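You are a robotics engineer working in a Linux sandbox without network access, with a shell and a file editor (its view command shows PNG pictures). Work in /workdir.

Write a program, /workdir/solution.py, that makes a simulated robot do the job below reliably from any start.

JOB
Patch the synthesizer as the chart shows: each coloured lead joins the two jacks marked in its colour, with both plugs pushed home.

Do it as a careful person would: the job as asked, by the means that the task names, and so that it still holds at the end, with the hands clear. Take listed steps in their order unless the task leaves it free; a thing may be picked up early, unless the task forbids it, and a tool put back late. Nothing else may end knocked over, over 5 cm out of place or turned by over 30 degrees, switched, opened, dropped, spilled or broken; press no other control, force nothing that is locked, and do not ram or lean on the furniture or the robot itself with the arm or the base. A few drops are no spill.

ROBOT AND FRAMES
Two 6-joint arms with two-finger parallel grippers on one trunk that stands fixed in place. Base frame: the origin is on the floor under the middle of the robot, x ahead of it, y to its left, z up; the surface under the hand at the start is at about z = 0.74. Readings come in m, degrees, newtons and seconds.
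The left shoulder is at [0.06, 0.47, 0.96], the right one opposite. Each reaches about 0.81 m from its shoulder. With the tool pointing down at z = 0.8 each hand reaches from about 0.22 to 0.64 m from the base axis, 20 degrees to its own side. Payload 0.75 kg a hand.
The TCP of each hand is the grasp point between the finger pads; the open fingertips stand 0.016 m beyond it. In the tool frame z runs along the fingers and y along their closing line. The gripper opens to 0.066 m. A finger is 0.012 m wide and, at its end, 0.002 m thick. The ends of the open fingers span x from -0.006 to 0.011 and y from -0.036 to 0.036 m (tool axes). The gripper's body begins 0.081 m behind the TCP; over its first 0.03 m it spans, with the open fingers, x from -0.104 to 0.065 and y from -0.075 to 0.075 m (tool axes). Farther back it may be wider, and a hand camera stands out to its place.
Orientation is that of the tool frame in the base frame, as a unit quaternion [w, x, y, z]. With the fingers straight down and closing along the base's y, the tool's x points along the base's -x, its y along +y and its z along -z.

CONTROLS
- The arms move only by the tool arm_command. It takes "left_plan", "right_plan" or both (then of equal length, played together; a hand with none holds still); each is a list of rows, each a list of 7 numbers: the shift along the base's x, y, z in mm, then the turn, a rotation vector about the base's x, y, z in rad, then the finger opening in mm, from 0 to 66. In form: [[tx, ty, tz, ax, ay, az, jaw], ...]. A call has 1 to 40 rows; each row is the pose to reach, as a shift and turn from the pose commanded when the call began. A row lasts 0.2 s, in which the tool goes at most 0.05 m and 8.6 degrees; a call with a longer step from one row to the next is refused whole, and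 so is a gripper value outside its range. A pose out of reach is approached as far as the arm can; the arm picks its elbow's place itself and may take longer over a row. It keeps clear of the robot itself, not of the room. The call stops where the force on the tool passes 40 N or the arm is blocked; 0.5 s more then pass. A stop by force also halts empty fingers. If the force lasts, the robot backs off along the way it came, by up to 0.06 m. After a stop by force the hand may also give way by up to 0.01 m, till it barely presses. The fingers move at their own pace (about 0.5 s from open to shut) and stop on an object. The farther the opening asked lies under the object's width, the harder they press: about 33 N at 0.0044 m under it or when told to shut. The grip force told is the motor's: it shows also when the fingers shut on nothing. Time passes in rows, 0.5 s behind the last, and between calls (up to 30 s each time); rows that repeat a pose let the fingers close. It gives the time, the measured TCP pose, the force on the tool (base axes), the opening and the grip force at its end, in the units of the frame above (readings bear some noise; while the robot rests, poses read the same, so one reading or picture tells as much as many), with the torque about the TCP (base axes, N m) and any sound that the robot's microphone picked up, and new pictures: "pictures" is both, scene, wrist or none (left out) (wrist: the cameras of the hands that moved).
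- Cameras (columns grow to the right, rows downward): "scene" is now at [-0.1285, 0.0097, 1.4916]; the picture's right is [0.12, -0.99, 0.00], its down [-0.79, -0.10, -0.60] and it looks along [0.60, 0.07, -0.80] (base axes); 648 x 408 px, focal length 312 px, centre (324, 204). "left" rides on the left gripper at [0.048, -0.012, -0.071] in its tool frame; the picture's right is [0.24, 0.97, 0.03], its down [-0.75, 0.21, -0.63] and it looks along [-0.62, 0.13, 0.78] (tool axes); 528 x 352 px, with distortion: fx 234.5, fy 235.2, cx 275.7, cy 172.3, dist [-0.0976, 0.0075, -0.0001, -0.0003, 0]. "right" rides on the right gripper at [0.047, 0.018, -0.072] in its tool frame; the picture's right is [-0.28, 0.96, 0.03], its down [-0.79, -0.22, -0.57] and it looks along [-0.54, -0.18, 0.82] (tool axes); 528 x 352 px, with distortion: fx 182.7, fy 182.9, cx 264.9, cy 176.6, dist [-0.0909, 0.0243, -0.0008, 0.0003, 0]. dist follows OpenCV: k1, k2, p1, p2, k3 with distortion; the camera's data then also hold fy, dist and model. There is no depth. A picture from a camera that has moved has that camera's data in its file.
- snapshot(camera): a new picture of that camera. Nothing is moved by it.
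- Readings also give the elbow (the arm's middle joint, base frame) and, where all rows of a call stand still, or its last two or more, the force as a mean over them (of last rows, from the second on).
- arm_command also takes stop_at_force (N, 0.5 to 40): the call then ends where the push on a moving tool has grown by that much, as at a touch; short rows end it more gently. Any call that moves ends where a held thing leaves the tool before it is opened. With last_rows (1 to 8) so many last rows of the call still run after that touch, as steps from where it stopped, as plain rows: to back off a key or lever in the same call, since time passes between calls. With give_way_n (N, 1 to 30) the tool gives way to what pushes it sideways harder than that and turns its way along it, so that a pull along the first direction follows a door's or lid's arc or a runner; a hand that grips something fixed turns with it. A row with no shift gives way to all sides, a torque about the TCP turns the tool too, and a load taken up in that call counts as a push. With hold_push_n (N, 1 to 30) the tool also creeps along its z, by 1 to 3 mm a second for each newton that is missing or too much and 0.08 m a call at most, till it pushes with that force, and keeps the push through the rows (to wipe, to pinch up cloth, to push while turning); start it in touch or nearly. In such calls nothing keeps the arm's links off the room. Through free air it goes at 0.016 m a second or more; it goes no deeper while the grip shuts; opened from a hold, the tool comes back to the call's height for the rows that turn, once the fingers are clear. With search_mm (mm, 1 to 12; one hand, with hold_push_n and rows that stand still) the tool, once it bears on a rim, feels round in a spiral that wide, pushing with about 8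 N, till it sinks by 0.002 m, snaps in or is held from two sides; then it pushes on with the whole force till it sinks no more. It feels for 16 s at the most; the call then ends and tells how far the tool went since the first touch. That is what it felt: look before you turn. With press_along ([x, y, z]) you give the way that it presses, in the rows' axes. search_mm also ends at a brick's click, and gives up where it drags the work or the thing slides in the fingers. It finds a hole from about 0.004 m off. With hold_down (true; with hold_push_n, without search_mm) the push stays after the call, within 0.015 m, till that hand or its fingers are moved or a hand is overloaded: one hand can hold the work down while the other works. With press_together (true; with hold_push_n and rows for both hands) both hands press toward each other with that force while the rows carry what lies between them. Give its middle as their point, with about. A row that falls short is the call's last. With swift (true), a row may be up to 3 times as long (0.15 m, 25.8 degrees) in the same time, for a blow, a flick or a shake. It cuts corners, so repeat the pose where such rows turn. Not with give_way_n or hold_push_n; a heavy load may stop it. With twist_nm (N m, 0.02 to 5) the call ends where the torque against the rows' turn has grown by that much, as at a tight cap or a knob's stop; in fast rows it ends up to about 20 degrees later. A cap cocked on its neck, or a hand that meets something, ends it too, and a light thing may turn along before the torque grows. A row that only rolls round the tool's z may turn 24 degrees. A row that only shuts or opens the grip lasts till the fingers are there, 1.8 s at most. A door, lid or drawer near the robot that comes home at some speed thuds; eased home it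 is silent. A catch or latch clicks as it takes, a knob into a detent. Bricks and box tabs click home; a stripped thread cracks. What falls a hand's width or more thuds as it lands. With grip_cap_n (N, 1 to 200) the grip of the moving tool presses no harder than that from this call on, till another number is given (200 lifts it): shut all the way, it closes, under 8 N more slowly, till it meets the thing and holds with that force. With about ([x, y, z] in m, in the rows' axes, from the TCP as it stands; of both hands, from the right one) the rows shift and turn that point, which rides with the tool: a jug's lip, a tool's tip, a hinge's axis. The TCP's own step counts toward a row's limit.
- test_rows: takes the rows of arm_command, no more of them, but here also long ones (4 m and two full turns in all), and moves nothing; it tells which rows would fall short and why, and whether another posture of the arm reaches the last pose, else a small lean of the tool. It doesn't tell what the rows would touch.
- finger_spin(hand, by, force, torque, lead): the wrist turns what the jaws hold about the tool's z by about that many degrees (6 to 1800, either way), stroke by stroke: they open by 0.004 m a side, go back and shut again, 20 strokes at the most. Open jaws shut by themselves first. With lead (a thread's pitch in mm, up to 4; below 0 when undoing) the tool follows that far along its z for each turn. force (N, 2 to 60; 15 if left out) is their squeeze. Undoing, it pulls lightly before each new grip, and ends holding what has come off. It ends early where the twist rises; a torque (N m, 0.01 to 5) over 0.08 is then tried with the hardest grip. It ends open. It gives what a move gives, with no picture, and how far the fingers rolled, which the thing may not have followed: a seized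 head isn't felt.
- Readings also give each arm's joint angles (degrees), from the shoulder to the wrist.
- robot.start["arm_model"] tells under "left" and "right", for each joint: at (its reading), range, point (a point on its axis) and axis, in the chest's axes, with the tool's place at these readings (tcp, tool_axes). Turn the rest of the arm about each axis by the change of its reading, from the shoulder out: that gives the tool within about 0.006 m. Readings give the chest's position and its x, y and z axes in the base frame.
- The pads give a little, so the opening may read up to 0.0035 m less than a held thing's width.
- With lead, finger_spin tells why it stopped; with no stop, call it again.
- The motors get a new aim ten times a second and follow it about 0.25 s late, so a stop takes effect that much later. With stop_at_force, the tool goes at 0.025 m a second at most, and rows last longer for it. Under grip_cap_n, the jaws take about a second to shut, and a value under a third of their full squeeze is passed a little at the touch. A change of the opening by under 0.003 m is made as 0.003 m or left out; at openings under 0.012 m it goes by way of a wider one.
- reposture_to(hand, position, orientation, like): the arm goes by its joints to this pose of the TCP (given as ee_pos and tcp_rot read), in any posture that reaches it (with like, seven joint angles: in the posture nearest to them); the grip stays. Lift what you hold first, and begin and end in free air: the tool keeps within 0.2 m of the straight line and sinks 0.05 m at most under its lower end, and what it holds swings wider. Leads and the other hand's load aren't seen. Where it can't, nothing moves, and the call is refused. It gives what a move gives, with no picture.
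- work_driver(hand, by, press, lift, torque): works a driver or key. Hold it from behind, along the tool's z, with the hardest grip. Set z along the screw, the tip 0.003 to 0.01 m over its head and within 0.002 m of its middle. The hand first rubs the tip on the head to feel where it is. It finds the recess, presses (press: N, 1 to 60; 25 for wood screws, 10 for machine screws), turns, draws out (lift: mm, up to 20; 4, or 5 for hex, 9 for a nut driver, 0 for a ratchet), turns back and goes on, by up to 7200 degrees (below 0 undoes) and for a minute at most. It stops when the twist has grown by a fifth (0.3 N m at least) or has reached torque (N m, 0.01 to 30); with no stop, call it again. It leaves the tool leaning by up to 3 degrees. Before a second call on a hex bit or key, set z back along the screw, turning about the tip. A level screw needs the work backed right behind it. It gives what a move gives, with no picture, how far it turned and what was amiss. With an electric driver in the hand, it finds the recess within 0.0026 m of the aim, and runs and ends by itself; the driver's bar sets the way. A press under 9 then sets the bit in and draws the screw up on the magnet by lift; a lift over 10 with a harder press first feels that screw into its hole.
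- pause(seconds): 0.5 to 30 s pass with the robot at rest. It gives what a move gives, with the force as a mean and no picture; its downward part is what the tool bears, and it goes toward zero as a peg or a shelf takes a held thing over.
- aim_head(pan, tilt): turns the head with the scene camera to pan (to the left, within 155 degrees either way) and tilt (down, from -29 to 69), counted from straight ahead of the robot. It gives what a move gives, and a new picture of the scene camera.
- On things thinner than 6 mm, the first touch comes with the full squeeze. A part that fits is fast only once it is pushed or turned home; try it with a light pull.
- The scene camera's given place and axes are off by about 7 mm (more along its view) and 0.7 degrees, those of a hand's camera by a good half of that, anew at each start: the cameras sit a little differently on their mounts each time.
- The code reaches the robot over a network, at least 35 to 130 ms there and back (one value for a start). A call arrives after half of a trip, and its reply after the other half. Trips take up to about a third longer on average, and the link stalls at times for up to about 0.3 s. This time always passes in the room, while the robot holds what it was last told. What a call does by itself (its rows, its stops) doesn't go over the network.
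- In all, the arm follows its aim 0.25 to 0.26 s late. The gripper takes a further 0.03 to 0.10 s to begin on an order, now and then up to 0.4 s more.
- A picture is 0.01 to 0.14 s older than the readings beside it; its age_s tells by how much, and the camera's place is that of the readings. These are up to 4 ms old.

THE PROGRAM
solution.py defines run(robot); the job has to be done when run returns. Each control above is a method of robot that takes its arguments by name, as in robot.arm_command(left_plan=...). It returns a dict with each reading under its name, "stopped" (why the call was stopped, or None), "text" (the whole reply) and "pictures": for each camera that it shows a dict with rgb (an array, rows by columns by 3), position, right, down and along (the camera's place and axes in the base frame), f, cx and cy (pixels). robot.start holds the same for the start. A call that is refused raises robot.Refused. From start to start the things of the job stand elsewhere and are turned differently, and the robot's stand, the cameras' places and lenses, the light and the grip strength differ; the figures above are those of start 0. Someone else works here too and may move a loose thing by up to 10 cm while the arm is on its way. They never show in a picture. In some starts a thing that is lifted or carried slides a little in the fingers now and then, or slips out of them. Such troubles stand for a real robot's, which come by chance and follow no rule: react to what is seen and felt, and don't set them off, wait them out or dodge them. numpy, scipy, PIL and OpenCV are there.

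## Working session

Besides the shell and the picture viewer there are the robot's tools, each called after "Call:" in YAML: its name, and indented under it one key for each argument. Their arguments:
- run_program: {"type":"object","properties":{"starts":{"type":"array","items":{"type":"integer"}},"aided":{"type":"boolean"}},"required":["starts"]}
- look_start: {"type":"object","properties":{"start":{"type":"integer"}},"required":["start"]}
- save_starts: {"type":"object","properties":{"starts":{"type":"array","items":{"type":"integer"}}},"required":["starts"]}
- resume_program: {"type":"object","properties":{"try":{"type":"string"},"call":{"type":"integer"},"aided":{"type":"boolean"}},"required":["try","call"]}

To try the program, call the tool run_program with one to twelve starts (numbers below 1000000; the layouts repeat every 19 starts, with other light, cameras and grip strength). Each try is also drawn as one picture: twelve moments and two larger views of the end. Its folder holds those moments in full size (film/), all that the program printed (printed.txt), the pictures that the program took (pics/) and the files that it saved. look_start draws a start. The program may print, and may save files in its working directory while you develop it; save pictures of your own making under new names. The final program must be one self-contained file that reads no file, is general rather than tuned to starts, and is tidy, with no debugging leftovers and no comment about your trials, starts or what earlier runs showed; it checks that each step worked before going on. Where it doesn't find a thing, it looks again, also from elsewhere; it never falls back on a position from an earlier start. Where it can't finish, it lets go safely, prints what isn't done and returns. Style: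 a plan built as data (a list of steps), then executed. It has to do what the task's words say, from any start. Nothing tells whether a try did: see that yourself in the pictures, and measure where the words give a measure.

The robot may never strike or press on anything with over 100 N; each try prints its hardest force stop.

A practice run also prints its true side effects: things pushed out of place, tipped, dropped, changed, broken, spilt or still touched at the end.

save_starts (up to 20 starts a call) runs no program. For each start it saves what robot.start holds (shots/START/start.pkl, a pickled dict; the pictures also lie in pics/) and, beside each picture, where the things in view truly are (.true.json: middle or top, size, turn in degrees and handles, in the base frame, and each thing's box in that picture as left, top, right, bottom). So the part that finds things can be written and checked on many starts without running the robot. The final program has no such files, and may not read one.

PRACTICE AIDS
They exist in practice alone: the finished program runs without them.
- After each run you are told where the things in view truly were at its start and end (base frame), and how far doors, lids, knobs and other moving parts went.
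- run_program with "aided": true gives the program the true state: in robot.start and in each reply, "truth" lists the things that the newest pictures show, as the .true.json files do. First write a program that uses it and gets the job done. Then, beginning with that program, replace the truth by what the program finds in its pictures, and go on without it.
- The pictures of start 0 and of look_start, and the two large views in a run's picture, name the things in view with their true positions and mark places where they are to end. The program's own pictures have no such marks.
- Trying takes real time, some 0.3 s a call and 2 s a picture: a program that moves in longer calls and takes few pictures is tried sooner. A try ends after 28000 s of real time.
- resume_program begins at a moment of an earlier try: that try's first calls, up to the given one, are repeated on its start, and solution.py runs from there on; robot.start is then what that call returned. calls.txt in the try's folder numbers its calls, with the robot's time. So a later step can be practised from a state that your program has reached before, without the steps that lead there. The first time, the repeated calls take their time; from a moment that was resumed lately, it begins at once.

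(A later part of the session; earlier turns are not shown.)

```bash
cd /workdir && cat src/arm.py src/room.py
```

```text
# ---------------------------------------------------------------------------------------------- the arms

STIFFNESS = np.array([45.0, 215.0, 220.0, 55.0, 88.0, 15.0])     # N m per rad that a joint lags its aim
STICTION = np.radians([0.31, 0.53, 0.39, 0.09, 0.07, 0.27])       # lag at which a joint begins to move
SAG = np.array([0.0, 0.64, 0.62, 0.73, 0.78, 0.0])               # share of the arm's weight that makes it sag
WIDE = 66.0


class Arm:
    """One arm: where it truly is, what it holds, and the aims that bring its soft, sticky joints to a place."""

    def __init__(self, hand, start):
        self.hand, self.side = hand, 1 if hand == "left" else -1
        self.kin = Kinematics(start["arm_model"][hand], pose(np.array(start["chest axes"]).T, start["chest position"]))
        self.offset, self.way, self.lag_error = np.zeros(6), np.zeros(6), np.zeros((2, 6))
        self.jaw, self.tint = WIDE, Tint()
        self.hold, self.held = None, None    # the kind of hold on a plug, and that plug's pose in the tool's frame
        self.picture = start["pictures"][hand]
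        self.update(start)
        self.told_mount = self.mount = inverse(self.kin.forward(self.reading)) @ View(self.picture).told
        self.guess_aim()

    def update(self, reply):
        joints = self.kin.read(reply[self.hand + "_joint angles"])
        tool = self.kin.forward(joints)
        axes, pivots = self.kin.axes(joints)
        slope = np.cross(axes, tool[:3, 3] - pivots).T
        self.reading = joints + np.linalg.pinv(slope, 0.05) @ (reply[self.hand + "_ee_pos"] - tool[:3, 3])
        self.opening = reply[self.hand + "_opening"]

    def guess_aim(self):
        self.aim, self.aim_known = self.kin.forward(self.reading), False

    @property
    def q(self):
        return self.reading + self.offset

    @property
    def tool(self):
        return self.kin.forward(self.q)

    @property
    def view(self):
        return View(self.picture, self.tool @ self.mount)

    def grips(self, hold):
        """Whether the shut fingers stand as far apart as they do in this hold."""
        return max(hold.width - 0.0048, 0.0009) < self.opening < hold.width + 0.0025

    def lag(self, q, way):
        """How far the aim has to lie beyond q for joints that arrive there going this way (-1, 0, 1)."""
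        learnt = (self.lag_error[0] * (1 - way) + self.lag_error[1] * (1 + way)) / 2
        return -SAG * self.kin.weight(q) / STIFFNESS + way * STICTION + learnt

    def straight(self, *tools):
        """Joint angles along straight lines through tool poses."""
        path = [self.q]
        for tool in tools:
            first = self.kin.forward(path[-1])
            change = np.r_[rotvec(tool[:3, :3] @ first[:3, :3].T), tool[:3, 3] - first[:3, 3]]
            count = 1 + int(max(length(change[:3]) / 0.1, length(change[3:]) / 0.015))
            path.extend(self.kin.solve(nudged(first, np.outer(np.arange(1, count + 1) / count, change))))
        if self.kin.leeway(np.array(path[1:])).min() < -0.1 or np.abs(np.diff(path, axis=0)).max() > 1.0:
            raise Trouble("the %s arm cannot go straight there" % self.hand)
        return path[1:]

    def aims(self, path, loads):
        """The poses to command for joint angles and added joint torques."""
        aims, last = [], self.q
        for q, load in zip(path, loads):
            moving = np.abs(q - last) > 0.0012
            self.way = np.where(moving, np.sign(q - last), self.way if aims else 0.0)
            last = np.where(moving, q, last)
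            aims.append(self.kin.forward(q - self.offset + self.lag(q, self.way) + load / STIFFNESS))
        return aims

    def row(self, aim):
        return np.r_[(aim[:3, 3] - self.aim[:3, 3]) * 1000, rotvec(aim[:3, :3] @ self.aim[:3, :3].T), self.jaw].tolist()

    def learn_lag(self, goal):
        """After a free move, take up what the joints that moved fell short by."""
        short = goal - self.q
        for joint in np.nonzero((self.way != 0) & (np.abs(short) < 0.025))[0]:
            self.lag_error[int(self.way[joint] > 0), joint] += 0.08 * short[joint]
        self.lag_error = np.clip(self.lag_error, -0.015, 0.015)


class Rig:
    """Both arms and the head, with what is known of the room."""

    def __init__(self, robot):
        self.robot, self.reply = robot, robot.start
        self.arms = [Arm(hand, robot.start) for hand in ("left", "right")]
        self.head_picture, self.head_error, self.head_tint = robot.start["pictures"]["scene"], pose(), Tint()
        self.room, self.snapped = None, False
        self.retries = 0    # how often the action at hand has failed

    def call(self, control, **arguments):
        try:
            self.reply = getattr(self.robot, control)(**arguments)
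        except self.robot.Refused as refusal:
            raise Trouble("%s was refused: %s" % (control, refusal))
        for arm in self.arms:
            arm.update(self.reply)
        self.snapped |= "snap" in str(self.reply.get("heard"))
        return self.reply

    def check_holds(self):
        for arm in self.arms:
            if arm.hold and not arm.grips(arm.hold):
                raise Trouble("the %s hand has lost its hold" % arm.hand)

    def other(self, arm):
        return self.arms[arm is self.arms[0]]

    @property
    def scene(self):
        view = View(self.head_picture)
        return view.at(view.told @ self.head_error)

    def look_round(self):
        self.head_picture = self.robot.snapshot(camera="scene")["pictures"]["scene"]
        return self.scene

    def look(self, arm):
        arm.picture = self.robot.snapshot(camera=arm.hand)["pictures"][arm.hand]
        return arm.view

    def shot(self, arm, colour, part=WHOLE, favour=KNOWN):
        return Shot(self.look(arm), arm.tint, colour, self.room.size, part, favour)

    def fix_aim(self, arm):
        """In free air: give the arm an aim in absolute terms, so that it is known exactly."""
        if not arm.aim_known:
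            aim = arm.kin.forward(arm.reading + arm.lag(arm.q, np.zeros(6)))
            self.call("reposture_to", hand=arm.hand, position=aim[:3, 3].tolist(),
                      orientation=np.roll(Rotation.from_matrix(aim[:3, :3]).as_quat(), 1).tolist(),
                      like=list(self.reply[arm.hand + "_joint angles"]))
            arm.aim, arm.aim_known = aim, True

    def command(self, aims):
        """Send one aim a row to each of the given arms."""
        plans = {arm.hand + "_plan": [arm.row(aim) for aim in aims[arm]] for arm in aims}
        steps = np.diff(list(plans.values()), axis=1, prepend=0)
        reply = self.call("arm_command", swift=bool(np.any((length(steps[..., :3]) > 48) | (length(steps[..., 3:6]) > 0.145))), **plans)
        hitch = reply["stopped"] or ("out of reach" in reply["text"] and "out of reach")
        for arm in aims:
            arm.aim = aims[arm][-1]
            if hitch:
                arm.guess_aim()
        if hitch:
            raise Trouble("a move was stopped: %s" % hitch)

    def play(self, paths, loads=0.0):
        """Take arms through one set of joint angles a row."""
        count = max(len(path) for path in paths.values())
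        for first in range(0, count, 40):
            part = slice(first, first + 40)
            self.command({arm: arm.aims(path[part], np.broadcast_to(loads, (count, 6))[part]) for arm, path in paths.items()})

    def move(self, paths, speed=0.2, free=True):
        """Take arms along equally many joint waypoints, easing in and out; `speed` is the top speed in m/s."""
        corners = np.array([np.vstack([arm.q, path]) for arm, path in paths.items()]).swapaxes(0, 1)
        dense = np.vstack([corners[:1]] + [np.linspace(a, b, 2 + int(np.abs(b - a).max() / 0.1))[1:]
                                           for a, b in zip(corners, corners[1:])]).swapaxes(0, 1)
        steps = np.diff([arm.kin.forward(joints) for arm, joints in zip(paths, dense)], axis=1)
        spin = min(0.55, 0.15 + 4 * speed)
        clock = np.r_[0, np.cumsum(1e-6 + np.max([length(steps[..., :3, 3]) / speed,
                                                  length(length(steps[..., :3, :3])) / np.sqrt(2) / spin,
                                                  np.abs(np.diff(dense, axis=1)).max(axis=2) / (1.3 * spin)], axis=(0, 1)))]
        count = int(np.ceil(clock[-1] / 0.2)) + 2
        pace = np.minimum(1, np.minimum(np.arange(1, count + 1) / 2, np.arange(count, 0, -1) / 3 - 0.2))
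        times = np.cumsum(pace) / pace.sum() * clock[-1]
        self.play({arm: np.column_stack([np.interp(times, clock, joint) for joint in joints.T])
                   for arm, joints in zip(paths, dense)})
        for arm, path in paths.items():
            if free and arm.aim_known:
                arm.learn_lag(path[-1])

    def go(self, arm, *tools, speed=0.06, free=True):
        self.move({arm: arm.straight(*tools)}, speed, free)

    def grip(self, arm, jaw):
        arm.jaw = float(jaw)
        self.command({arm: [arm.aim]})


# ---------------------------------------------------------------------------------------------- keeping clear

def finger_balls():
    """Balls that fill a shut finger: x, y, z, radius."""
    balls = []
    for back in (0.001, 0.005, 0.011, 0.019, 0.03, 0.044, 0.06):
        radius = 0.001 + 0.125 * back
        for x in np.linspace(-0.002 - 0.535 * back + radius, 0.008 + 0.293 * back - radius, 3):
            balls.append((x, 0.25 * back, 0.016 - back, radius))
    return np.array(balls)


FINGER = finger_balls()
ROUGH_FINGER = np.array([(3, 2, 8, 8), (0, 7, -12, 16), (-4, 14, -45, 28)]) / 1000
HAND = np.array([(49, 0, -72, 22), (30, 0, -95, 20), (-45, 0, -108, 24), (-82, 0, -107, 29), (0, 0, -135, 35),
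                 (0, 0, -170, 32)] + [(0, y, -100, 27) for y in (-54, -18, 18, 54)]) / 1000
CROSSBAR = -0.115 * UP
PLUG_BALLS = np.array([(0, 0, -19, 6.6), (0, 0, -6, 6.6), (0, 0, 11, 3), (0, 0, 25, 3)]) / 1000
PLATFORM_EDGE, PLATFORM_TOP, WALLS = 0.20, 0.835, 0.66
CABLE_BEND, ARCH_HEIGHT = 0.022, 0.065
LEGS = (0.131, 0.161)    # free cable between a hand that holds its middle and the first plug, and the second
UNBEARABLE = 60          # the cost of a posture at which it is not taken


def arm_balls(arm, q, jaw, rough):
    """Centres, radii and wished clearances of balls that fill an arm from the elbow on; if rough, with its plug."""
    elbow, wrist, tool = arm.kin.chain(q)
    finger, hand = (ROUGH_FINGER if rough else FINGER) + [0, jaw / 2000, 0, 0], HAND.copy()
    hand[:2, 1] = arm.mount[1, 3]
    local = np.vstack([finger, finger * [1, -1, 1, 1], hand])
    if rough and arm.hold:
        local = np.vstack([local, np.column_stack([apply(arm.held, PLUG_BALLS[:, :3]), PLUG_BALLS[:, 3]])])
    forearm = wrist[:, None] + np.linspace(0, 0.8, 5)[:, None] * (elbow - wrist)[:, None]
    wished = np.clip(0.0025 - 0.11 * local[:, 2], 0.001, 0.015)
    return np.hstack([apply(tool, local[:, :3]), forearm]), np.r_[local[:, 3], [0.038] * 5], np.r_[wished, [0.015] * 5]


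def hanging(plug, size):
    """Points along a lead that hangs from a plug; the last two are the other plug's front face and tip."""
    tail = -plug[..., :3, 2]
    along = np.r_[0.02, 0.045, 0.07, 0.1, 0.14, 0.18, 0.22, 0.26, CABLE_LENGTH + np.cumsum([0, TAIL_LENGTH, PIN_LENGTH]) * size]
    first = np.arccos(np.clip(-tail[..., 2:], -1, 1))
    angle = 4 * np.arctan(np.tan(first / 4) * np.exp(-along / CABLE_BEND))
    out = 2 * CABLE_BEND * (np.sin(first / 2) - np.sin(angle / 2))
    drop = along - 2 * CABLE_BEND * (np.cos(angle / 2) - np.cos(first / 2))
    return (apply(plug, -UP * TAIL_LENGTH * size)[..., None, :]
            + out[..., None] * unit(tail * LEVEL)[..., None, :] - drop[..., None] * UP)


def slack(first, last, cable=CABLE_LENGTH):
    """How much of a length of cable is to spare between two poses that it leaves against their z."""
    chord = last[..., :3, 3] - first[..., :3, 3]
    bends = sum(1 - np.sqrt(0.501 - 0.5 * dot(unit(chord), axis)) for axis in (first[..., :3, 2], -last[..., :3, 2]))
    return cable - length(chord) - 2 * CABLE_BEND * bends


def spanning(*tails):
    """Points between which the cable runs from one plug's tail to the other's: taut, and sagging."""
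    share = np.linspace(0.1, 0.9, 7)[:, None]
    first, last = (apply(tail, -UP * CABLE_BEND)[..., None, :] for tail in tails)
    taut = first + share * (last - first)
    return np.hstack([taut, taut - UP * share * (1 - share) * np.sqrt(np.maximum(slack(*tails), 0))[:, None, None]])


def least_share(points, radii, wished, others, other_radii, other_wished):
    """The least clearance between two sets of balls, as a share of the wished one."""
    squares = dot(points, points)[..., None] + dot(others, others)[:, None] - 2 * points @ others.swapaxes(1, 2)
    return ((np.sqrt(np.abs(squares)) - np.add.outer(radii, other_radii)) / np.add.outer(wished, other_wished)).min(axis=(1, 2))


def nearness(share):
    """The cost of a clearance that is this share of the wished one."""
    return 4 * np.clip(1 - share, 0, 1) ** 2 + 25 * np.log1p(np.maximum(0.3 - share, 0))


class Room:
    """The synthesizer with the plugs in it, the chart and the table."""

    def __init__(self, panel, size):
        self.panel, self.size = panel, size
        self.chart, self.chart_size = None, 1.0
        self.lead = None          # the colour at hand
        self.seated = {}          # jack: colour
        self.loose = set()        # jacks whose plugs did not snap home
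        self.tries = Counter()    # jack: failed tries

    @property
    def ends(self):
        """The jacks that hold the lead at hand."""
        return [jack for jack, colour in self.seated.items() if colour == self.lead]

    @property
    def anchor(self):
        """The jack that holds one end of the lead at hand, while its other end is still out."""
        return self.ends[0] if len(self.ends) == 1 else None

    @property
    def table(self):
        return self.panel[2, 3] - CASE_HEIGHT * self.size

    @property
    def jacks(self):
        return apply(self.panel, JACKS * self.size)

    def home(self, jack, forward=0.0):
        """The pose of a plug that is pushed home."""
        return pose(leaning(forward, 0), self.jacks[jack])

    def tail(self, plug):
        return plug @ pose(position=-UP * TAIL_LENGTH * self.size)

    def from_plugs(self, points):
        """Level distance from points to the nearest seated plug."""
        if not self.seated:
            return np.ones(points.shape[:-1])
        places, points = self.jacks[list(self.seated), :2], points[..., :2]
        return np.sqrt(np.abs(dot(points, points) + (dot(places, places) - 2 * points @ places.T).min(axis=-1)))

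    def chart_gap(self, points):
        return box_gap(apply(inverse(self.chart), points) / self.chart_size, [0, -CHART_SIDE, -0.1], [CHART_HEIGHT, CHART_SIDE, 0])

    def gap(self, points):
        """Distance from points to the nearest hard thing but the table."""
        local = apply(inverse(self.panel), points) / self.size
        case = box_gap(local, [CASE_FRONT, -CASE_SIDE, -1], [CASE_BACK, CASE_SIDE, 0])
        knobs = box_gap(local, KNOBS[-1] - [0.01, 0.01, 1], KNOBS[0] + [0.01, 0.01, 0.02])
        plugs = box_gap(np.stack([self.from_plugs(points) / self.size, local[..., 2]], -1), -1, [BODY_RADIUS, 0.03])
        chart, platform = self.chart_gap(points), box_gap(points[..., ::2], -1, [PLATFORM_EDGE, PLATFORM_TOP])
        return np.min([self.size * np.min([case, knobs, plugs], axis=0), chart, platform, WALLS - np.abs(points[..., 1])], axis=0)

    def arch_gap(self, points):
        """Distance from points to the space that the cables of the seated plugs may fill."""
        return np.maximum(self.from_plugs(points) - 0.04, points[..., 2] - self.panel[2, 3] - ARCH_HEIGHT * self.size)

    def shows_table(self, eye, points, panel_too):
        """Which points on the table are not hidden from an eye by the chart (or the synthesizer)."""
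        def crossing(plane, size):
            start, ends = apply(inverse(plane), eye), apply(inverse(plane), points)
            return (start + (ends - start) * start[2] / (start[2] - ends[..., 2:]))[..., :2] / size

        clear = box_gap(crossing(self.chart, self.chart_size), [0, -CHART_SIDE], [CHART_HEIGHT, CHART_SIDE]) > 0.003
        case = box_gap(crossing(self.panel, self.size), [CASE_FRONT - 0.03, -CASE_SIDE], [CASE_BACK, CASE_SIDE]) < 0
        return clear & ~(case & panel_too)


def arm_crowding(room, arm, q, jaw, wary=0.0):
    """How near rows of joint angles bring an arm to its limits and to things; `wary` (m) wishes more room."""
    points, radii, wished = arm_balls(arm, q, jaw, wary)
    gaps = np.minimum(room.gap(points), points[..., 2] - room.table) - radii
    bulk = slice(0 if wary else 2 * len(FINGER), None)
    return (arm.kin.strain(q) + nearness((gaps / (wished + wary)).min(axis=1)) + excess(-gaps.min(axis=1), 0.005, 0.002)
            + excess((radii[bulk] - room.arch_gap(points[:, bulk])).max(axis=1), -wary / 2, 0.025))


def crowding(rig, postures, jaws=None, wary=0.0, fixed=None):
    """The same for postures {arm: joint angles}, with the lead and with the other arm, which stays (or is at `fixed`)."""
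    room, cost, shapes, tools = rig.room, 0.0, {}, {}
    for arm in rig.arms:
        q = np.atleast_2d(postures.get(arm, arm.q if fixed is None else fixed))
        jaw = (jaws or {}).get(arm, max(arm.jaw, arm.opening * 1000))
        points, radii, wished = arm_balls(arm, q, jaw, wary)
        shapes[arm], tools[arm] = (points, radii, wished + 0.001 + wary / 2), arm.kin.forward(q)
        if arm in postures:
            cost = cost + arm_crowding(room, arm, q, jaw, wary)
    if np.min(length(shapes[rig.arms[0]][0][:, 0] - shapes[rig.arms[1]][0][:, 0])) < 0.45:
        cost = cost + nearness(least_share(*shapes[rig.arms[0]], *shapes[rig.arms[1]]))
    plugs = {arm: tools[arm] @ arm.held for arm in rig.arms if arm.hold}
    middles = [plugs.pop(arm) for arm in rig.arms if arm.hold is BY_CABLE]
    tails = [room.tail(plug) for plug in [*map(room.home, room.ends), *plugs.values()]][:2]
    for middle in middles:
        legs = zip(tails, (middle @ pose(about(X, np.pi)), middle), LEGS)
        return cost + sum(excess(-slack(*leg), -0.02, 0.008) for leg in legs)
    if plugs and len(tails) > 1:
        cable = spanning(*tails)
        snag = sum(excess(-length(cable - apply(tools[arm], arm.mount[:3, 3])[:, None]).min(axis=1), -0.075, 0.015) for arm in rig.arms)
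        return cost + 6 * np.log1p(snag / 6) + excess(-slack(*tails), -0.025, 0.015)
    for arm, plug in plugs.items():
        lead = hanging(plug, room.size)
        lead[..., 2] = np.maximum(lead[..., 2], room.table)
        gaps, cable = np.minimum(room.gap(lead), room.arch_gap(lead)).min(axis=1), lead[:, :None if wary else -3]
        cost = cost + (arm in postures) * np.log1p(excess(-gaps, -0.02 - wary / 2, 0.012))
        cost = cost + 0.3 * nearness(least_share(cable, [CABLE_RADIUS], [0.008], *shapes[rig.other(arm)]))
    return cost


def travel(rig, goals, speed=0.2):
    """Take arms to joint angles {arm: angles} together, on a curve that keeps clear of things."""
    arms, share = list(goals), np.linspace(0, 1, 19)[1:, None]
    bows = np.hstack([3 * share * (1 - share) ** 2, 3 * share ** 2 * (1 - share)])

    def curves(values):
        bulges = values.reshape(-1, len(arms), 2, 6)
        return {arm: arm.q + share * (goals[arm] - arm.q) + bows @ bulges[:, i] for i, arm in enumerate(arms)}

    def along(values, wary=0.02):
        return crowding(rig, {arm: q.reshape(-1, 6) for arm, q in curves(values).items()}, wary=wary).reshape(len(values), -1)

    values = np.zeros(12 * len(arms))
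    costs = along(values[None])[0]
    if np.any(costs > 1 + np.maximum(costs[0] * (1 - 4 * share[:, 0] ** 2), costs[-1] * (1 - 4 * (1 - share[:, 0]) ** 2))):
        for spread in (0.3, 0.6, 1.0):
            values = minimise(lambda v: along(v).mean(axis=1) + 0.075 / spread * dot(v, v), values, [spread] * len(values), 150, 7)[0]
            if along(values[None], 0.0).max() < 20 + max(crowding(rig, {arm: arm.q for arm in arms}), crowding(rig, goals)):
                break
        else:
            raise Trouble("there is no clear way for the %s arm" % arms[0].hand)
    rig.move({arm: q[0] for arm, q in curves(values[None]).items()}, speed)
    rig.check_holds()
    for arm in arms:
        if length((arm.kin.forward(goals[arm]) - arm.tool)[:3, 3]) > 0.02:
            arm.aim_known = False
            raise Trouble("something holds the %s arm back" % arm.hand)


def feasible(rig, cost, centres, spread, count=600, rounds=8):
    """The values that cost least; after a failure, others that cost little more."""
    whim, phases = 0.4 * min(rig.retries, 3), DICE.uniform(0, 2 * np.pi, len(spread))
    values, least = minimise(lambda v: cost(v) + whim * np.cos(v / spread + phases).sum(axis=1), centres, spread, count, rounds)
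    if least > UNBEARABLE:
        raise Trouble("no posture of the arms was found")
    return values


def nearby(rig, arm, tool, play):
    """Joint angles for a tool pose, or for one about `play` (m) from it that is easier to reach."""
    spread = np.repeat([12 * play, play], 3)

    def cost(v):
        q = arm.kin.solve(nudged(tool, v))
        return arm_crowding(rig.room, arm, q, arm.jaw) + 4 * length(v / spread) ** 2 + length(q - arm.q) ** 2

    return arm.kin.solve(nudged(tool, minimise(cost, np.zeros(6), spread, 200, 6)[0]))


def shed_cable(rig, arm):
    """Tip a hand about the place where a cable pulls on it, so that the cable slides off."""
    tool = arm.tool
    force, moment = (np.array(rig.reply[arm.hand + name]) @ tool[:3, :3] for name in ("_force", "_moment"))
    outward = unit(np.cross(UP, moment - np.cross(CROSSBAR, force)))
    hook = apply(tool, CROSSBAR + 0.06 * outward)

    def postures(v):
        return arm.kin.solve(pose(turn(v[..., :3]), hook + v[..., 3:] - UP * 0.01) @ shifted(tool, -hook))

    def cost(v):
        return (crowding(rig, {arm: postures(v)}, wary=0.01) + arm.kin.strain(postures(v / 2)) + (length(v[:, 3:]) / 0.01) ** 2
                + 40 * (1 + (turn(v[:, :3]) @ tool[:3, :3] @ outward)[:, 2]) ** 2 + length(postures(v) - arm.q) ** 2)

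    values = minimise(cost, np.zeros(6), [0.5, 0.5, 0.2, 0.01, 0.01, 0.01])[0]
    rig.move({arm: postures(np.outer([0, 0.25, 0.5, 0.75, 1], values))}, 0.08, free=False)


def withdraw(rig, arm, steps):
    """Raise a hand step by step, feeling whether a cable has hooked on it."""
    free = 0
    for _ in range(4 * steps):
        goal = nearby(rig, arm, shifted(arm.tool, 0.028 * unit(UP - arm.tool[:3, 2] * LEVEL * 0.8)), 0.003)
        rig.move({arm: [goal]}, 0.08, free=False)
        free += 1
        if (arm.kin.forward(goal) - arm.tool)[2, 3] > 0.008 and rig.reply[arm.hand + "_force"][2] < -6:
            shed_cable(rig, arm)
            free = 0
        elif free == steps:
            return
    raise Trouble("a cable holds the %s hand back" % arm.hand)


def parked(arm):
    return arm.kin.solve(pose(leaning(-0.2 * arm.side, 0.35), [0.37, 0.42 * arm.side, 1.12]))
```

```bash
cd /workdir && cat src/hand.py src/plan.py
```

```text
# ---------------------------------------------------------------------------------------------- from hand to hand

PIN_SLANT = 1.25
PIVOT = -0.008 * UP    # the point about which a plug turns between the fingertips
BLOOM = 1.02           # so much larger a plug looks between the dark fingers


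def upright(values):
    """Plug poses from place, lean about x and y, and the heading of the hand that holds it."""
    return pose(turn(values[..., 3:6] * LEVEL) @ leaning(values[..., 5], 0), values[..., :3])


def rolled(plug, angle):
    return plug @ pose(about(Z, -angle))


def dangling(arm, place):
    """A plug that hangs straight down, for an arm that comes to it from its shoulder."""
    return pose(leaning(bearing(place - arm.kin.shoulder), 0), place)


def holding(arm, plug):
    """Joint angles that bring the held plug to a pose."""
    return arm.kin.solve(plug @ inverse(arm.held))


def droop(room, plug):
    """How plainly the cable leaves a plug away from the hand on its x side, from -1 to 1."""
    pull = -UP if room.anchor is None else unit(unit((room.jacks[room.anchor] - plug[..., :3, 3]) * LEVEL) * 0.5 - UP)
    return -dot(pull, plug[..., :3, 0])


def ill_hung(room, catcher, plugs):
    """The cost of a lead's end hanging other than just clear of the panel, where it might fall off the table or is hard to catch."""
    ends = hanging(plugs, room.size)[:, -2]
    local = apply(inverse(room.panel), ends)
    return (excess(-local[:, 0], 0.04, 0.04) + excess(-ends[:, 0], -0.38, 0.04) + ((local[:, 2] - 0.12) / 0.02) ** 2
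            + excess(length(ends - catcher.kin.shoulder), 0.69, 0.03))


def spare_cable(room, plug):
    return slack(room.tail(plug), room.tail(room.home(room.anchor)))


def see_plug(rig, arm, colour, shots, guesses, spread, slack, part=WHOLE):
    """Add a new shot to the earlier ones, and fit the plug to them all, from one guess after another until it is plain."""
    shots.insert(0, rig.shot(arm, colour, part))
    most, best = 0.46, None
    for guess in np.reshape(guesses, (-1, 4, 4)):
        plug, scores = find_plug(shots, guess, spread, slack)
        score = scores[0] + 0.2 * max(scores[1:], default=0)
        if score > most:
            most, best = score + 0.04, plug
        if score > 0.75:
            break
    if best is None:
        raise Trouble("the %s hand does not see the %s plug" % (arm.hand, colour))
    return best


def plan_take(rig, arm, plug, hold, slant):
    """How an arm best takes a plug that is in the air: the plug's pose rolled to suit, and the slant."""
    def cost(v):
        near, far = (arm.kin.solve(grasp(rolled(plug, v[:, 0]), hold, v[:, 1], short)) for short in (0, 0.05))
        return (crowding(rig, {arm: near}, {arm: hold.jaw}) + arm.kin.strain(far) + ((v[:, 1] - slant) / hold.freedom) ** 2
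                + 0.3 * length(far - arm.q) + (v[:, 0] / 0.3) ** 2)

    roll, slant = feasible(rig, cost, [0, slant], [0.6, 0.7 * hold.freedom], 200, 5)
    return rolled(plug, roll), slant


def side_view(rig, arm, plug, hold, slant, short, fixed=None, aside=0.6):
    """Joint angles from which an arm sees a plug from another side than it will take it from."""
    shares = np.array([-1, -0.75, -0.5, 0.5, 0.75, 1])
    postures = arm.kin.solve(grasp(rolled(plug, shares * aside), hold, slant, short))
    costs = crowding(rig, {arm: postures}, wary=0.01, fixed=fixed) - 2.4 * np.abs(shares) - rig.retries * DICE.random(6)
    if costs.min() > UNBEARABLE:
        raise Trouble("there is no room for the %s hand to look" % arm.hand)
    return postures[np.argmin(costs)]


def take(rig, arm, hold, slant, plug):
    rig.go(arm, grasp(plug, hold, slant, 0.015), grasp(plug, hold, slant), speed=0.04)
    close_on(rig, arm, hold, plug, plug[:3, 0], 0.00058 + 0.00015 * rig.retries if hold is READY else 1.0)


def plan_meeting(rig, giver, hold, slant):
    """Where a hand takes a plug over: the plug's pose as the giver holds it, as the taker will, and the slant."""
    room, taker = rig.room, rig.other(giver)

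    def cost(v):
        given = upright(v)
        taken = rolled(given, v[:, 6] - v[:, 5])
        postures = {giver: holding(giver, given), taker: taker.kin.solve(grasp(taken, hold, v[:, 7]))}
        total = (crowding(rig, postures, {giver: 1000 * giver.hold.width + 10, taker: hold.jaw})
                 + sum(taker.kin.strain(taker.kin.solve(grasp(taken, hold, v[:, 7], short))) for short in (-0.012, 0.06))
                 + giver.kin.strain(holding(giver, given @ pose(position=[0.04, 0, 0]))) + ((v[:, 7] - slant) / hold.freedom) ** 2
                 + excess(-droop(room, given), -0.1, 0.1) + excess(np.cos(v[:, 6] - v[:, 5]), -0.3, 0.15))
        if hold is READY:
            total += (excess(-droop(room, taken), -0.15, 0.1) + excess(-np.cos(v[:, 6] - v[:, 5]), 0.8, 0.2)
                      + length(v[:, 3:5] if room.anchor is None else (v[:, 3:5] - [0.16 * taker.side, 0.37]) / 0.15) ** 2)
        return total + (ill_hung(room, giver if hold is READY else taker, given) if room.anchor is None
                        else excess(spare_cable(room, given), 0.06, 0.03) + (length(v[:, :3] - place) / 0.08) ** 2)

    place = meeting_place(room, taker.side)
    leans = [(0, 0.2)] if hold is READY else [(0, 0.3), (0, 1.2), (0.8 * giver.side, 0.5)]
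    values = feasible(rig, cost, [[*place, *lean, -giver.side * a, giver.side * (2.1 - a), slant] for lean in leans for a in (0.6, 1.4)],
                      [0.05, 0.06, 0.03, 0.2, 0.2, 0.4, 0.4, hold.freedom], 800, 14)
    return upright(values), rolled(upright(values), values[6] - values[5]), values[7]


def see_own(rig, arm, colour, guess, spread):
    """The pose in the tool's frame of a plug between the fingers, or None. A white one takes on any colour there."""
    view = rig.look(arm).at(arm.mount)
    if colour == "white":
        core = sample(view.rgb, view.project(apply(guess, np.outer(np.linspace(-0.034, -0.002, 10), UP)))).astype(np.float32)
        view.rgb = view.rgb * (110 / arm.tint.gain / (1 + core[np.argsort(core.sum(axis=1))[5:]].mean(axis=0)))
    plug, scores = find_plug([Shot(view, arm.tint, colour, rig.room.size * BLOOM, OWN, KNOWN)], guess, spread)
    return plug if scores[0] > 0.25 else None


def see_held(rig, arm, colour, doubt=0.002):
    """Where a hand sees its own plug, which is unsure by `doubt` along the plug, and how far it has slid (None: not seen)."""
    held = see_own(rig, arm, colour, centred(arm.held, arm.hold), [0.002, 0.015, 0.002, 0.001, doubt])
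    if held is None:
        return arm.held, None
    sight, change = unit(held[:3, 3] - arm.mount[:3, 3]), apply(held, PIVOT) - apply(arm.held, PIVOT)
    weights = held[:3, :3] * [1, 1, 0.002 / doubt]
    back = dot(sight @ weights, change @ weights) / (1.5 + length(sight @ weights) ** 2)
    return shifted(held, -sight * back), abs(np.cross(sight, change)[1])


def see_slant(rig, arm, colour, doubt):
    """A hand's own camera cannot tell how its plug slants, but the other hand's can."""
    guess = arm.tool @ arm.held
    plug, scores = find_plug([rig.shot(rig.other(arm), colour, FRONT_ONLY)], guess, [doubt, 0.003, 0.003, 0.003, 0.003])
    if scores[0] > 0.45:
        arm.held = arm.held @ pose(about(Y, np.arcsin(dot(plug[:3, 2], guess[:3, 0]))), PIVOT) @ pose(position=-PIVOT)
    arm.held, slid = see_held(rig, arm, colour, 0.025 * doubt)
    station = apply(inverse(arm.held), UP * READY.depth)[2]
    if not ((slid is not None or scores[0] > 0.45) and 0.1 < arm.held[0, 2] < 0.68 and abs(station - READY.station) < 0.007):
        arm.hold = BY_BODY


def meeting_place(room, side):
    return [0.4, 0.1 * side, 1.2] if room.anchor is None else room.jacks[room.anchor] + [-0.16, 0, 0.15]


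def show_plug(rig, arm, colour):
    """Hold a plug that may have turned in the fingers before the other hand's camera."""
    helper = rig.other(arm)
    beside = pose(position=[-0.01, -0.04 * np.sign(helper.mount[1, 3]) * bool(helper.hold), 0])

    def postures(v):
        tool = grasp(rolled(upright(v), v[..., 6] - v[..., 5]), BY_PIN, v[..., 7], 0.055) @ beside
        return {arm: holding(arm, upright(v)), helper: helper.kin.solve(tool)}

    def cost(v):
        return (crowding(rig, postures(v), wary=0.01) + (np.cos(v[:, 6] - v[:, 5]) / 0.3 + 1) ** 2
                + ((v[:, 7] - PIN_SLANT) / 0.3) ** 2 + 5 * dot(v[:, 3:5], v[:, 3:5]))

    helper.jaw = 0.0 if helper.hold else WIDE
    travel(rig, postures(feasible(rig, cost, [*meeting_place(rig.room, 0), 0, 0, -arm.side, arm.side, PIN_SLANT],
                                  [0.05, 0.06, 0.03, 0.2, 0.2, 0.4, 0.4, 0.2], 600, 12)), 0.15)
    see_slant(rig, arm, colour, 0.25)


def hand_over(rig, giver, colour, hold, slant):
    """Pass the plug that one hand holds to the other hand. That hand looks until two of its views agree."""
    taker, pivot = rig.other(giver), UP * giver.hold.station
    given, taken, slant = plan_meeting(rig, giver, hold, slant)
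    taker.jaw, shots, offering = hold.jaw + 16, [], holding(giver, given)
    travel(rig, {giver: offering, taker: side_view(rig, taker, taken, hold, slant, 0.07, offering)}, 0.15)
    rig.call("pause", seconds=0.5)
    guesses = given @ pose(about(Y, np.array([0, 0.4, -0.4, 0.8, -0.8, 1.2, -1.2, 1.6, -1.6])), pivot) @ pose(position=-pivot)
    plug = see_plug(rig, taker, colour, shots, guesses, [0.2, 0.07, 0.007, 0.007, 0.007], 0.0005, giver.hold.part)
    if dot(plug[:3, 2], given[:3, 2]) < np.cos(0.35):
        giver.held = centred(inverse(giver.tool) @ plug, giver.hold)
        raise Trouble("the %s plug has turned in the %s hand" % (colour, giver.hand))
    plug, slant = plan_take(rig, taker, pose(frame(plug[:3, 2], taken[:3, 0]), plug[:3, 3]), hold, slant)
    taker.jaw = hold.jaw
    for look in range(3):
        if look == 1:
            rig.move({taker: [side_view(rig, taker, plug, hold, slant, 0.03, aside=0.35)]}, 0.06)
        else:
            rig.go(taker, *grasp(plug, hold, slant, np.array([0.05, 0.025])[bool(look):]))
        before, plug = plug, see_plug(rig, taker, colour, shots, plug, [0.1, 0.1, 0.004, 0.004, 0.004], 0.0005, giver.hold.part)
        del shots[1:]
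        if length(plug[:3, 2] - before[:3, 2]) < 0.1 and length(plug[:3, 3] - before[:3, 3]) < 0.007:
            break
    take(rig, taker, hold, slant, plug)
    let_go(rig, giver, 1000 * giver.hold.width + 10)
    rig.go(giver, shifted(giver.tool, given[:3, 0] * 0.025))
    giver.jaw = WIDE if hold is READY else giver.jaw
    rig.go(giver, shifted(giver.tool, given[:3, 0] * 0.015))
    if hold is READY:
        see_slant(rig, taker, colour, 0.08)


def watch_swing(rig, arm, colour, plug):
    """A dangling plug's pose amid its swing, and how far it swings toward the hand and away."""
    seen, phases = [], []
    for _ in range(4):
        phases.append(rig.call("pause", seconds=0.65)["time"] * np.sqrt(9.81 / CABLE_LENGTH))
        seen.append(see_plug(rig, arm, colour, [], plug, [0.04, 0.06, 0.008, 0.008, 0.002], 0.001))
    terms = np.vstack([vector(1, np.cos(phases), np.sin(phases)), 0.1 * np.eye(3)[1:]])
    waves = np.linalg.lstsq(terms, np.vstack([apply(inverse(plug), np.array(seen)[:, :3, 3]), np.zeros((2, 3))]))[0]
    return pose(frame(np.mean(seen, axis=0)[:3, 2], plug[:3, 0]), apply(plug, waves[0])), length(waves[1:, 0])


def hang_anew(rig, worker):
    """Let the lead dangle in another place."""
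    helper = rig.other(worker)

    def cost(v):
        return (crowding(rig, {worker: holding(worker, upright(v))}, wary=0.02, fixed=parked(helper))
                + ill_hung(rig.room, helper, upright(v)) + excess(-droop(rig.room, upright(v)), -0.15, 0.1) + 4 * dot(v[:, 3:5], v[:, 3:5]))

    values = feasible(rig, cost, [*meeting_place(rig.room, 0), 0, 0.2, -0.8 * worker.side], [0.03, 0.04, 0.03, 0.2, 0.2, 0.4])
    travel(rig, {worker: holding(worker, upright(values)), helper: parked(helper)}, 0.15)


def catch_other_end(rig, worker, colour):
    """While the working hand holds one plug up, the other hand takes the dangling one by its pin."""
    helper, shots = rig.other(worker), []
    if rig.retries or ill_hung(rig.room, helper, (worker.tool @ worker.held)[None]) > 3:
        hang_anew(rig, worker)
    plug, slant = plan_take(rig, helper, dangling(helper, hanging(worker.tool @ worker.held, rig.room.size)[-2]), BY_PIN, PIN_SLANT)
    helper.jaw = WIDE
    travel(rig, {helper: side_view(rig, helper, shifted(plug, UP * 0.07), BY_PIN, 0.9, 0.08)})
    crooks = pose(turn(0.6 * np.vstack([np.zeros(3), heading(np.arange(6))])), -UP * 0.05) @ pose(position=UP * 0.05)
    plug = see_plug(rig, helper, colour, shots, plug @ crooks, [0.15, 0.15, 0.025, 0.025, 0.015], 0.004)
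    for short in (0.05, 0.025):
        plug, slant = plan_take(rig, helper, plug, BY_PIN, PIN_SLANT)
        travel(rig, {helper: helper.kin.solve(grasp(plug, BY_PIN, slant, short))}, 0.1)
        plug = see_plug(rig, helper, colour, shots, plug, [0.15, 0.15, 0.008, 0.008, 0.006], 0.004)
    for _ in range(6):
        plug, swing = watch_swing(rig, helper, colour, plug)
        if swing < 0.004:
            break
    helper.jaw = BY_PIN.jaw
    take(rig, helper, BY_PIN, slant, shifted(plug, plug[:3, 0] * 0.0015))


def take_cable(rig, worker, colour):
    """While the working hand draws the cable out from the first plug, the other hand takes its middle."""
    room, helper = rig.room, rig.other(worker)
    foot = room.tail(room.home(room.anchor))[:3, 3]

    def middles(v):
        chord = room.tail(upright(v))[..., :3, 3] - foot
        return pose(frame(-chord, -heading(v[..., 6])), foot + 0.44 * chord + UP * 0.025)

    def cost(v):
        near, far = (helper.kin.solve(grasp(middles(v), BY_CABLE, v[:, 7], short)) for short in (-0.02, 0.07))
        return (crowding(rig, {worker: holding(worker, upright(v)), helper: near}, {helper: BY_CABLE.jaw}, 0.03)
                + arm_crowding(room, helper, far, WIDE, 0.02) + excess(np.abs(near[:, 3::2]), 2.0, 0.3).sum(axis=1)
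                + excess(spare_cable(room, upright(v)), 0.03, 0.01) + excess(-droop(room, upright(v)), -0.3, 0.15)
                + dot(v[:, 3:5], v[:, 3:5]) + ((v[:, 7] - PIN_SLANT) / BY_CABLE.freedom) ** 2 + ((v[:, 2] - foot[2] - 0.17) / 0.03) ** 2)

    values = feasible(rig, cost, [*(foot + [-0.12, 0.08 * worker.side, 0.17]), 0, 0.4, -0.8 * worker.side, 0.8 * worker.side, PIN_SLANT],
                      [0.05, 0.06, 0.03, 0.2, 0.2, 0.4, 0.4, 0.2], 600, 12)
    helper.jaw, middle, offering = WIDE, middles(values), holding(worker, upright(values))
    travel(rig, {worker: offering, helper: side_view(rig, helper, middle, BY_CABLE, values[7], 0.08, offering)}, 0.15)
    shot = rig.shot(helper, colour)
    points, plain = trace_cable(shot, apply(middle, np.outer(np.linspace(-0.025, 0.025, 11), UP)),
                                unit(np.cross(middle[:3, 2], middle[:3, 3] - shot.view.eye)))
    travel(rig, {helper: helper.kin.solve(grasp(middle, BY_CABLE, values[7], 0.07))}, 0.1)
    points, again = trace_cable(rig.shot(helper, colour), points, unit(points - shot.view.eye))
    if min(plain, again) < 0.33:
        raise Trouble("the %s hand does not see the %s cable" % (helper.hand, colour))
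    middle, slant = plan_take(rig, helper, pose(frame(points[-1] - points[0], middle[:3, 0]), points[5]), BY_CABLE, PIN_SLANT)
    helper.jaw = BY_CABLE.jaw
    rig.go(helper, grasp(middle, BY_CABLE, slant, 0.035), grasp(middle, BY_CABLE, slant))
    close_on(rig, helper, BY_CABLE, middle, middle[:3, 0])


# ---------------------------------------------------------------------------------------------- the plan

Step = namedtuple("Step", "colour jacks side")    # join these jacks with this lead, its loop lying toward `side`


def loop_points(jacks, sides):
    """Where on the panel the cable between two jacks comes down, if it is laid toward each of these headings."""
    first, second = JACKS[list(jacks)]
    angles = np.linspace(0.45, np.pi - 0.45, 30)[:, None]
    return (first + second) / 2 + np.cos(angles) * (second - first) / 2 + heading(sides)[:, None] * np.sin(angles) * 0.1


def make_plan(pairs):
    """The steps, in the order and with the sides at which the cables lie least across jacks that are still to be used."""
    def cover(earlier, later):
        gaps = length(loop_points(pairs[earlier], sides)[:, :, None] - JACKS[list(pairs[later])]).min(axis=1)
        return np.exp(-gaps / 0.02).sum(axis=1)

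    sides = np.pi + np.linspace(-0.9, 0.9, 7)    # toward the front, away from the knobs
    covers = {(a, b): cover(a, b) for a in pairs for b in pairs}
    plans = {frozenset(): (0.0, [])}
    for _ in pairs:
        longer = {}
        for done, (cost, plan) in plans.items():
            for colour in pairs.keys() - done:
                costs = sum(covers[colour, later] for later in pairs.keys() - done - {colour}) + 0.05 * (sides - np.pi) ** 2
                option = cost + costs.min(), plan + [Step(colour, pairs[colour], float(sides[costs.argmin()]))]
                longer[done | {colour}] = min(option, longer.get(done | {colour}, option))
        plans = longer
    return plans[frozenset(pairs)][1]


def assign(rig, step):
    """The arm that does a step's plugging, and its jacks: first the one toward the other arm."""
    def cost(arm):
        return sum(plan_seating(rig, arm, jack)[1] for jack in step.jacks) + arm.side * np.sin(step.side)

    worker = min(rig.arms, key=cost)
    return worker, sorted(step.jacks, key=lambda jack: rig.room.jacks[jack, 1] * worker.side)


def advance(rig, step, worker, jacks, failures):
    """The next action that a step needs, going by what the hands hold, and its arguments; None once it is done."""
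    helper, jacks = rig.other(worker), [jack for jack in jacks if jack not in rig.room.seated]
    if worker.hold is READY:
        aid = catch_other_end if len(jacks) == 2 else take_cable
        return (plug_in, worker, step.colour, jacks[0]) if helper.hold or failures[aid] > 3 else (aid, worker, step.colour)
    if helper.hold is BY_CABLE:
        return lay_cable, helper, bearing(rig.room.panel[:3, 0]) + step.side
    if not jacks:
        return None,
    if worker.hold and helper.hold:
        return let_go, worker, WIDE
    if helper.hold:
        return hand_over, helper, step.colour, READY, plan_seating(rig, worker, jacks[0])[0][1]
    if worker.hold:
        return hand_over, worker, step.colour, BY_PIN, PIN_SLANT
    if len(jacks) == 1 and failures[pick_up] > 1 + failures[unplug]:
        return unplug, worker, step.colour
    return pick_up, step.colour, worker


def attempt(action, *arguments):
    """Do an action, and tell whether it worked."""
    try:
        action(*arguments)
    except Trouble as trouble:
        print("Trouble:", trouble)
        return False
    return True


def recover(rig):
    """After a trouble: note what the hands still hold, and take them back into free air."""
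    for arm in rig.arms:
        if arm.hold and not arm.grips(arm.hold):
            attempt(let_go, rig, arm, 25)
        attempt(drop_cable, rig, arm)
        if arm.tool[2, 3] < rig.room.panel[2, 3] + 0.1 or not arm.aim_known:
            attempt(withdraw, rig, arm, 2)
        attempt(rig.fix_aim, arm)


def empty_hands(rig):
    if all(arm.hold for arm in rig.arms):
        attempt(let_go, rig, min(rig.arms, key=lambda arm: arm.tool[2, 3]), WIDE)
    for arm in rig.arms:
        if arm.hold and not attempt(put_down, rig, arm):
            attempt(let_go, rig, arm, WIDE)
            recover(rig)


def carry_out(rig, step):
    """Work on a step until both its plugs are in, or too much has gone wrong."""
    rig.room.lead, failures, (worker, jacks) = step.colour, Counter(), assign(rig, step)
    while sum(failures.values()) < 16 and failures[pick_up] < 6:
        action, *arguments = advance(rig, step, worker, jacks, failures)
        if action is None:
            return
        rig.retries = failures[action]
        if not (attempt(action, rig, *arguments) and attempt(rig.check_holds)):
            failures[action] += 1
            recover(rig)
            if action is hand_over and failures[action] % 5 == 0:
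                empty_hands(rig)
    empty_hands(rig)


def run(robot):
    rig, plan = Rig(robot), []
    try:
        survey_room(rig)
        plan = make_plan(study_chart(rig))
    except Trouble as trouble:
        print("Not done: no lead is patched, as", trouble)
    for step in plan + plan:    # the second round takes up what the first had to leave
        carry_out(rig, step)
    if plan and not attempt(travel, rig, {arm: parked(arm) for arm in rig.arms}):
        recover(rig)
    for step in plan:
        if any(jack not in rig.room.seated or jack in rig.room.loose for jack in step.jacks):
            print("Not done: the %s lead is not home in both its jacks" % step.colour)
```

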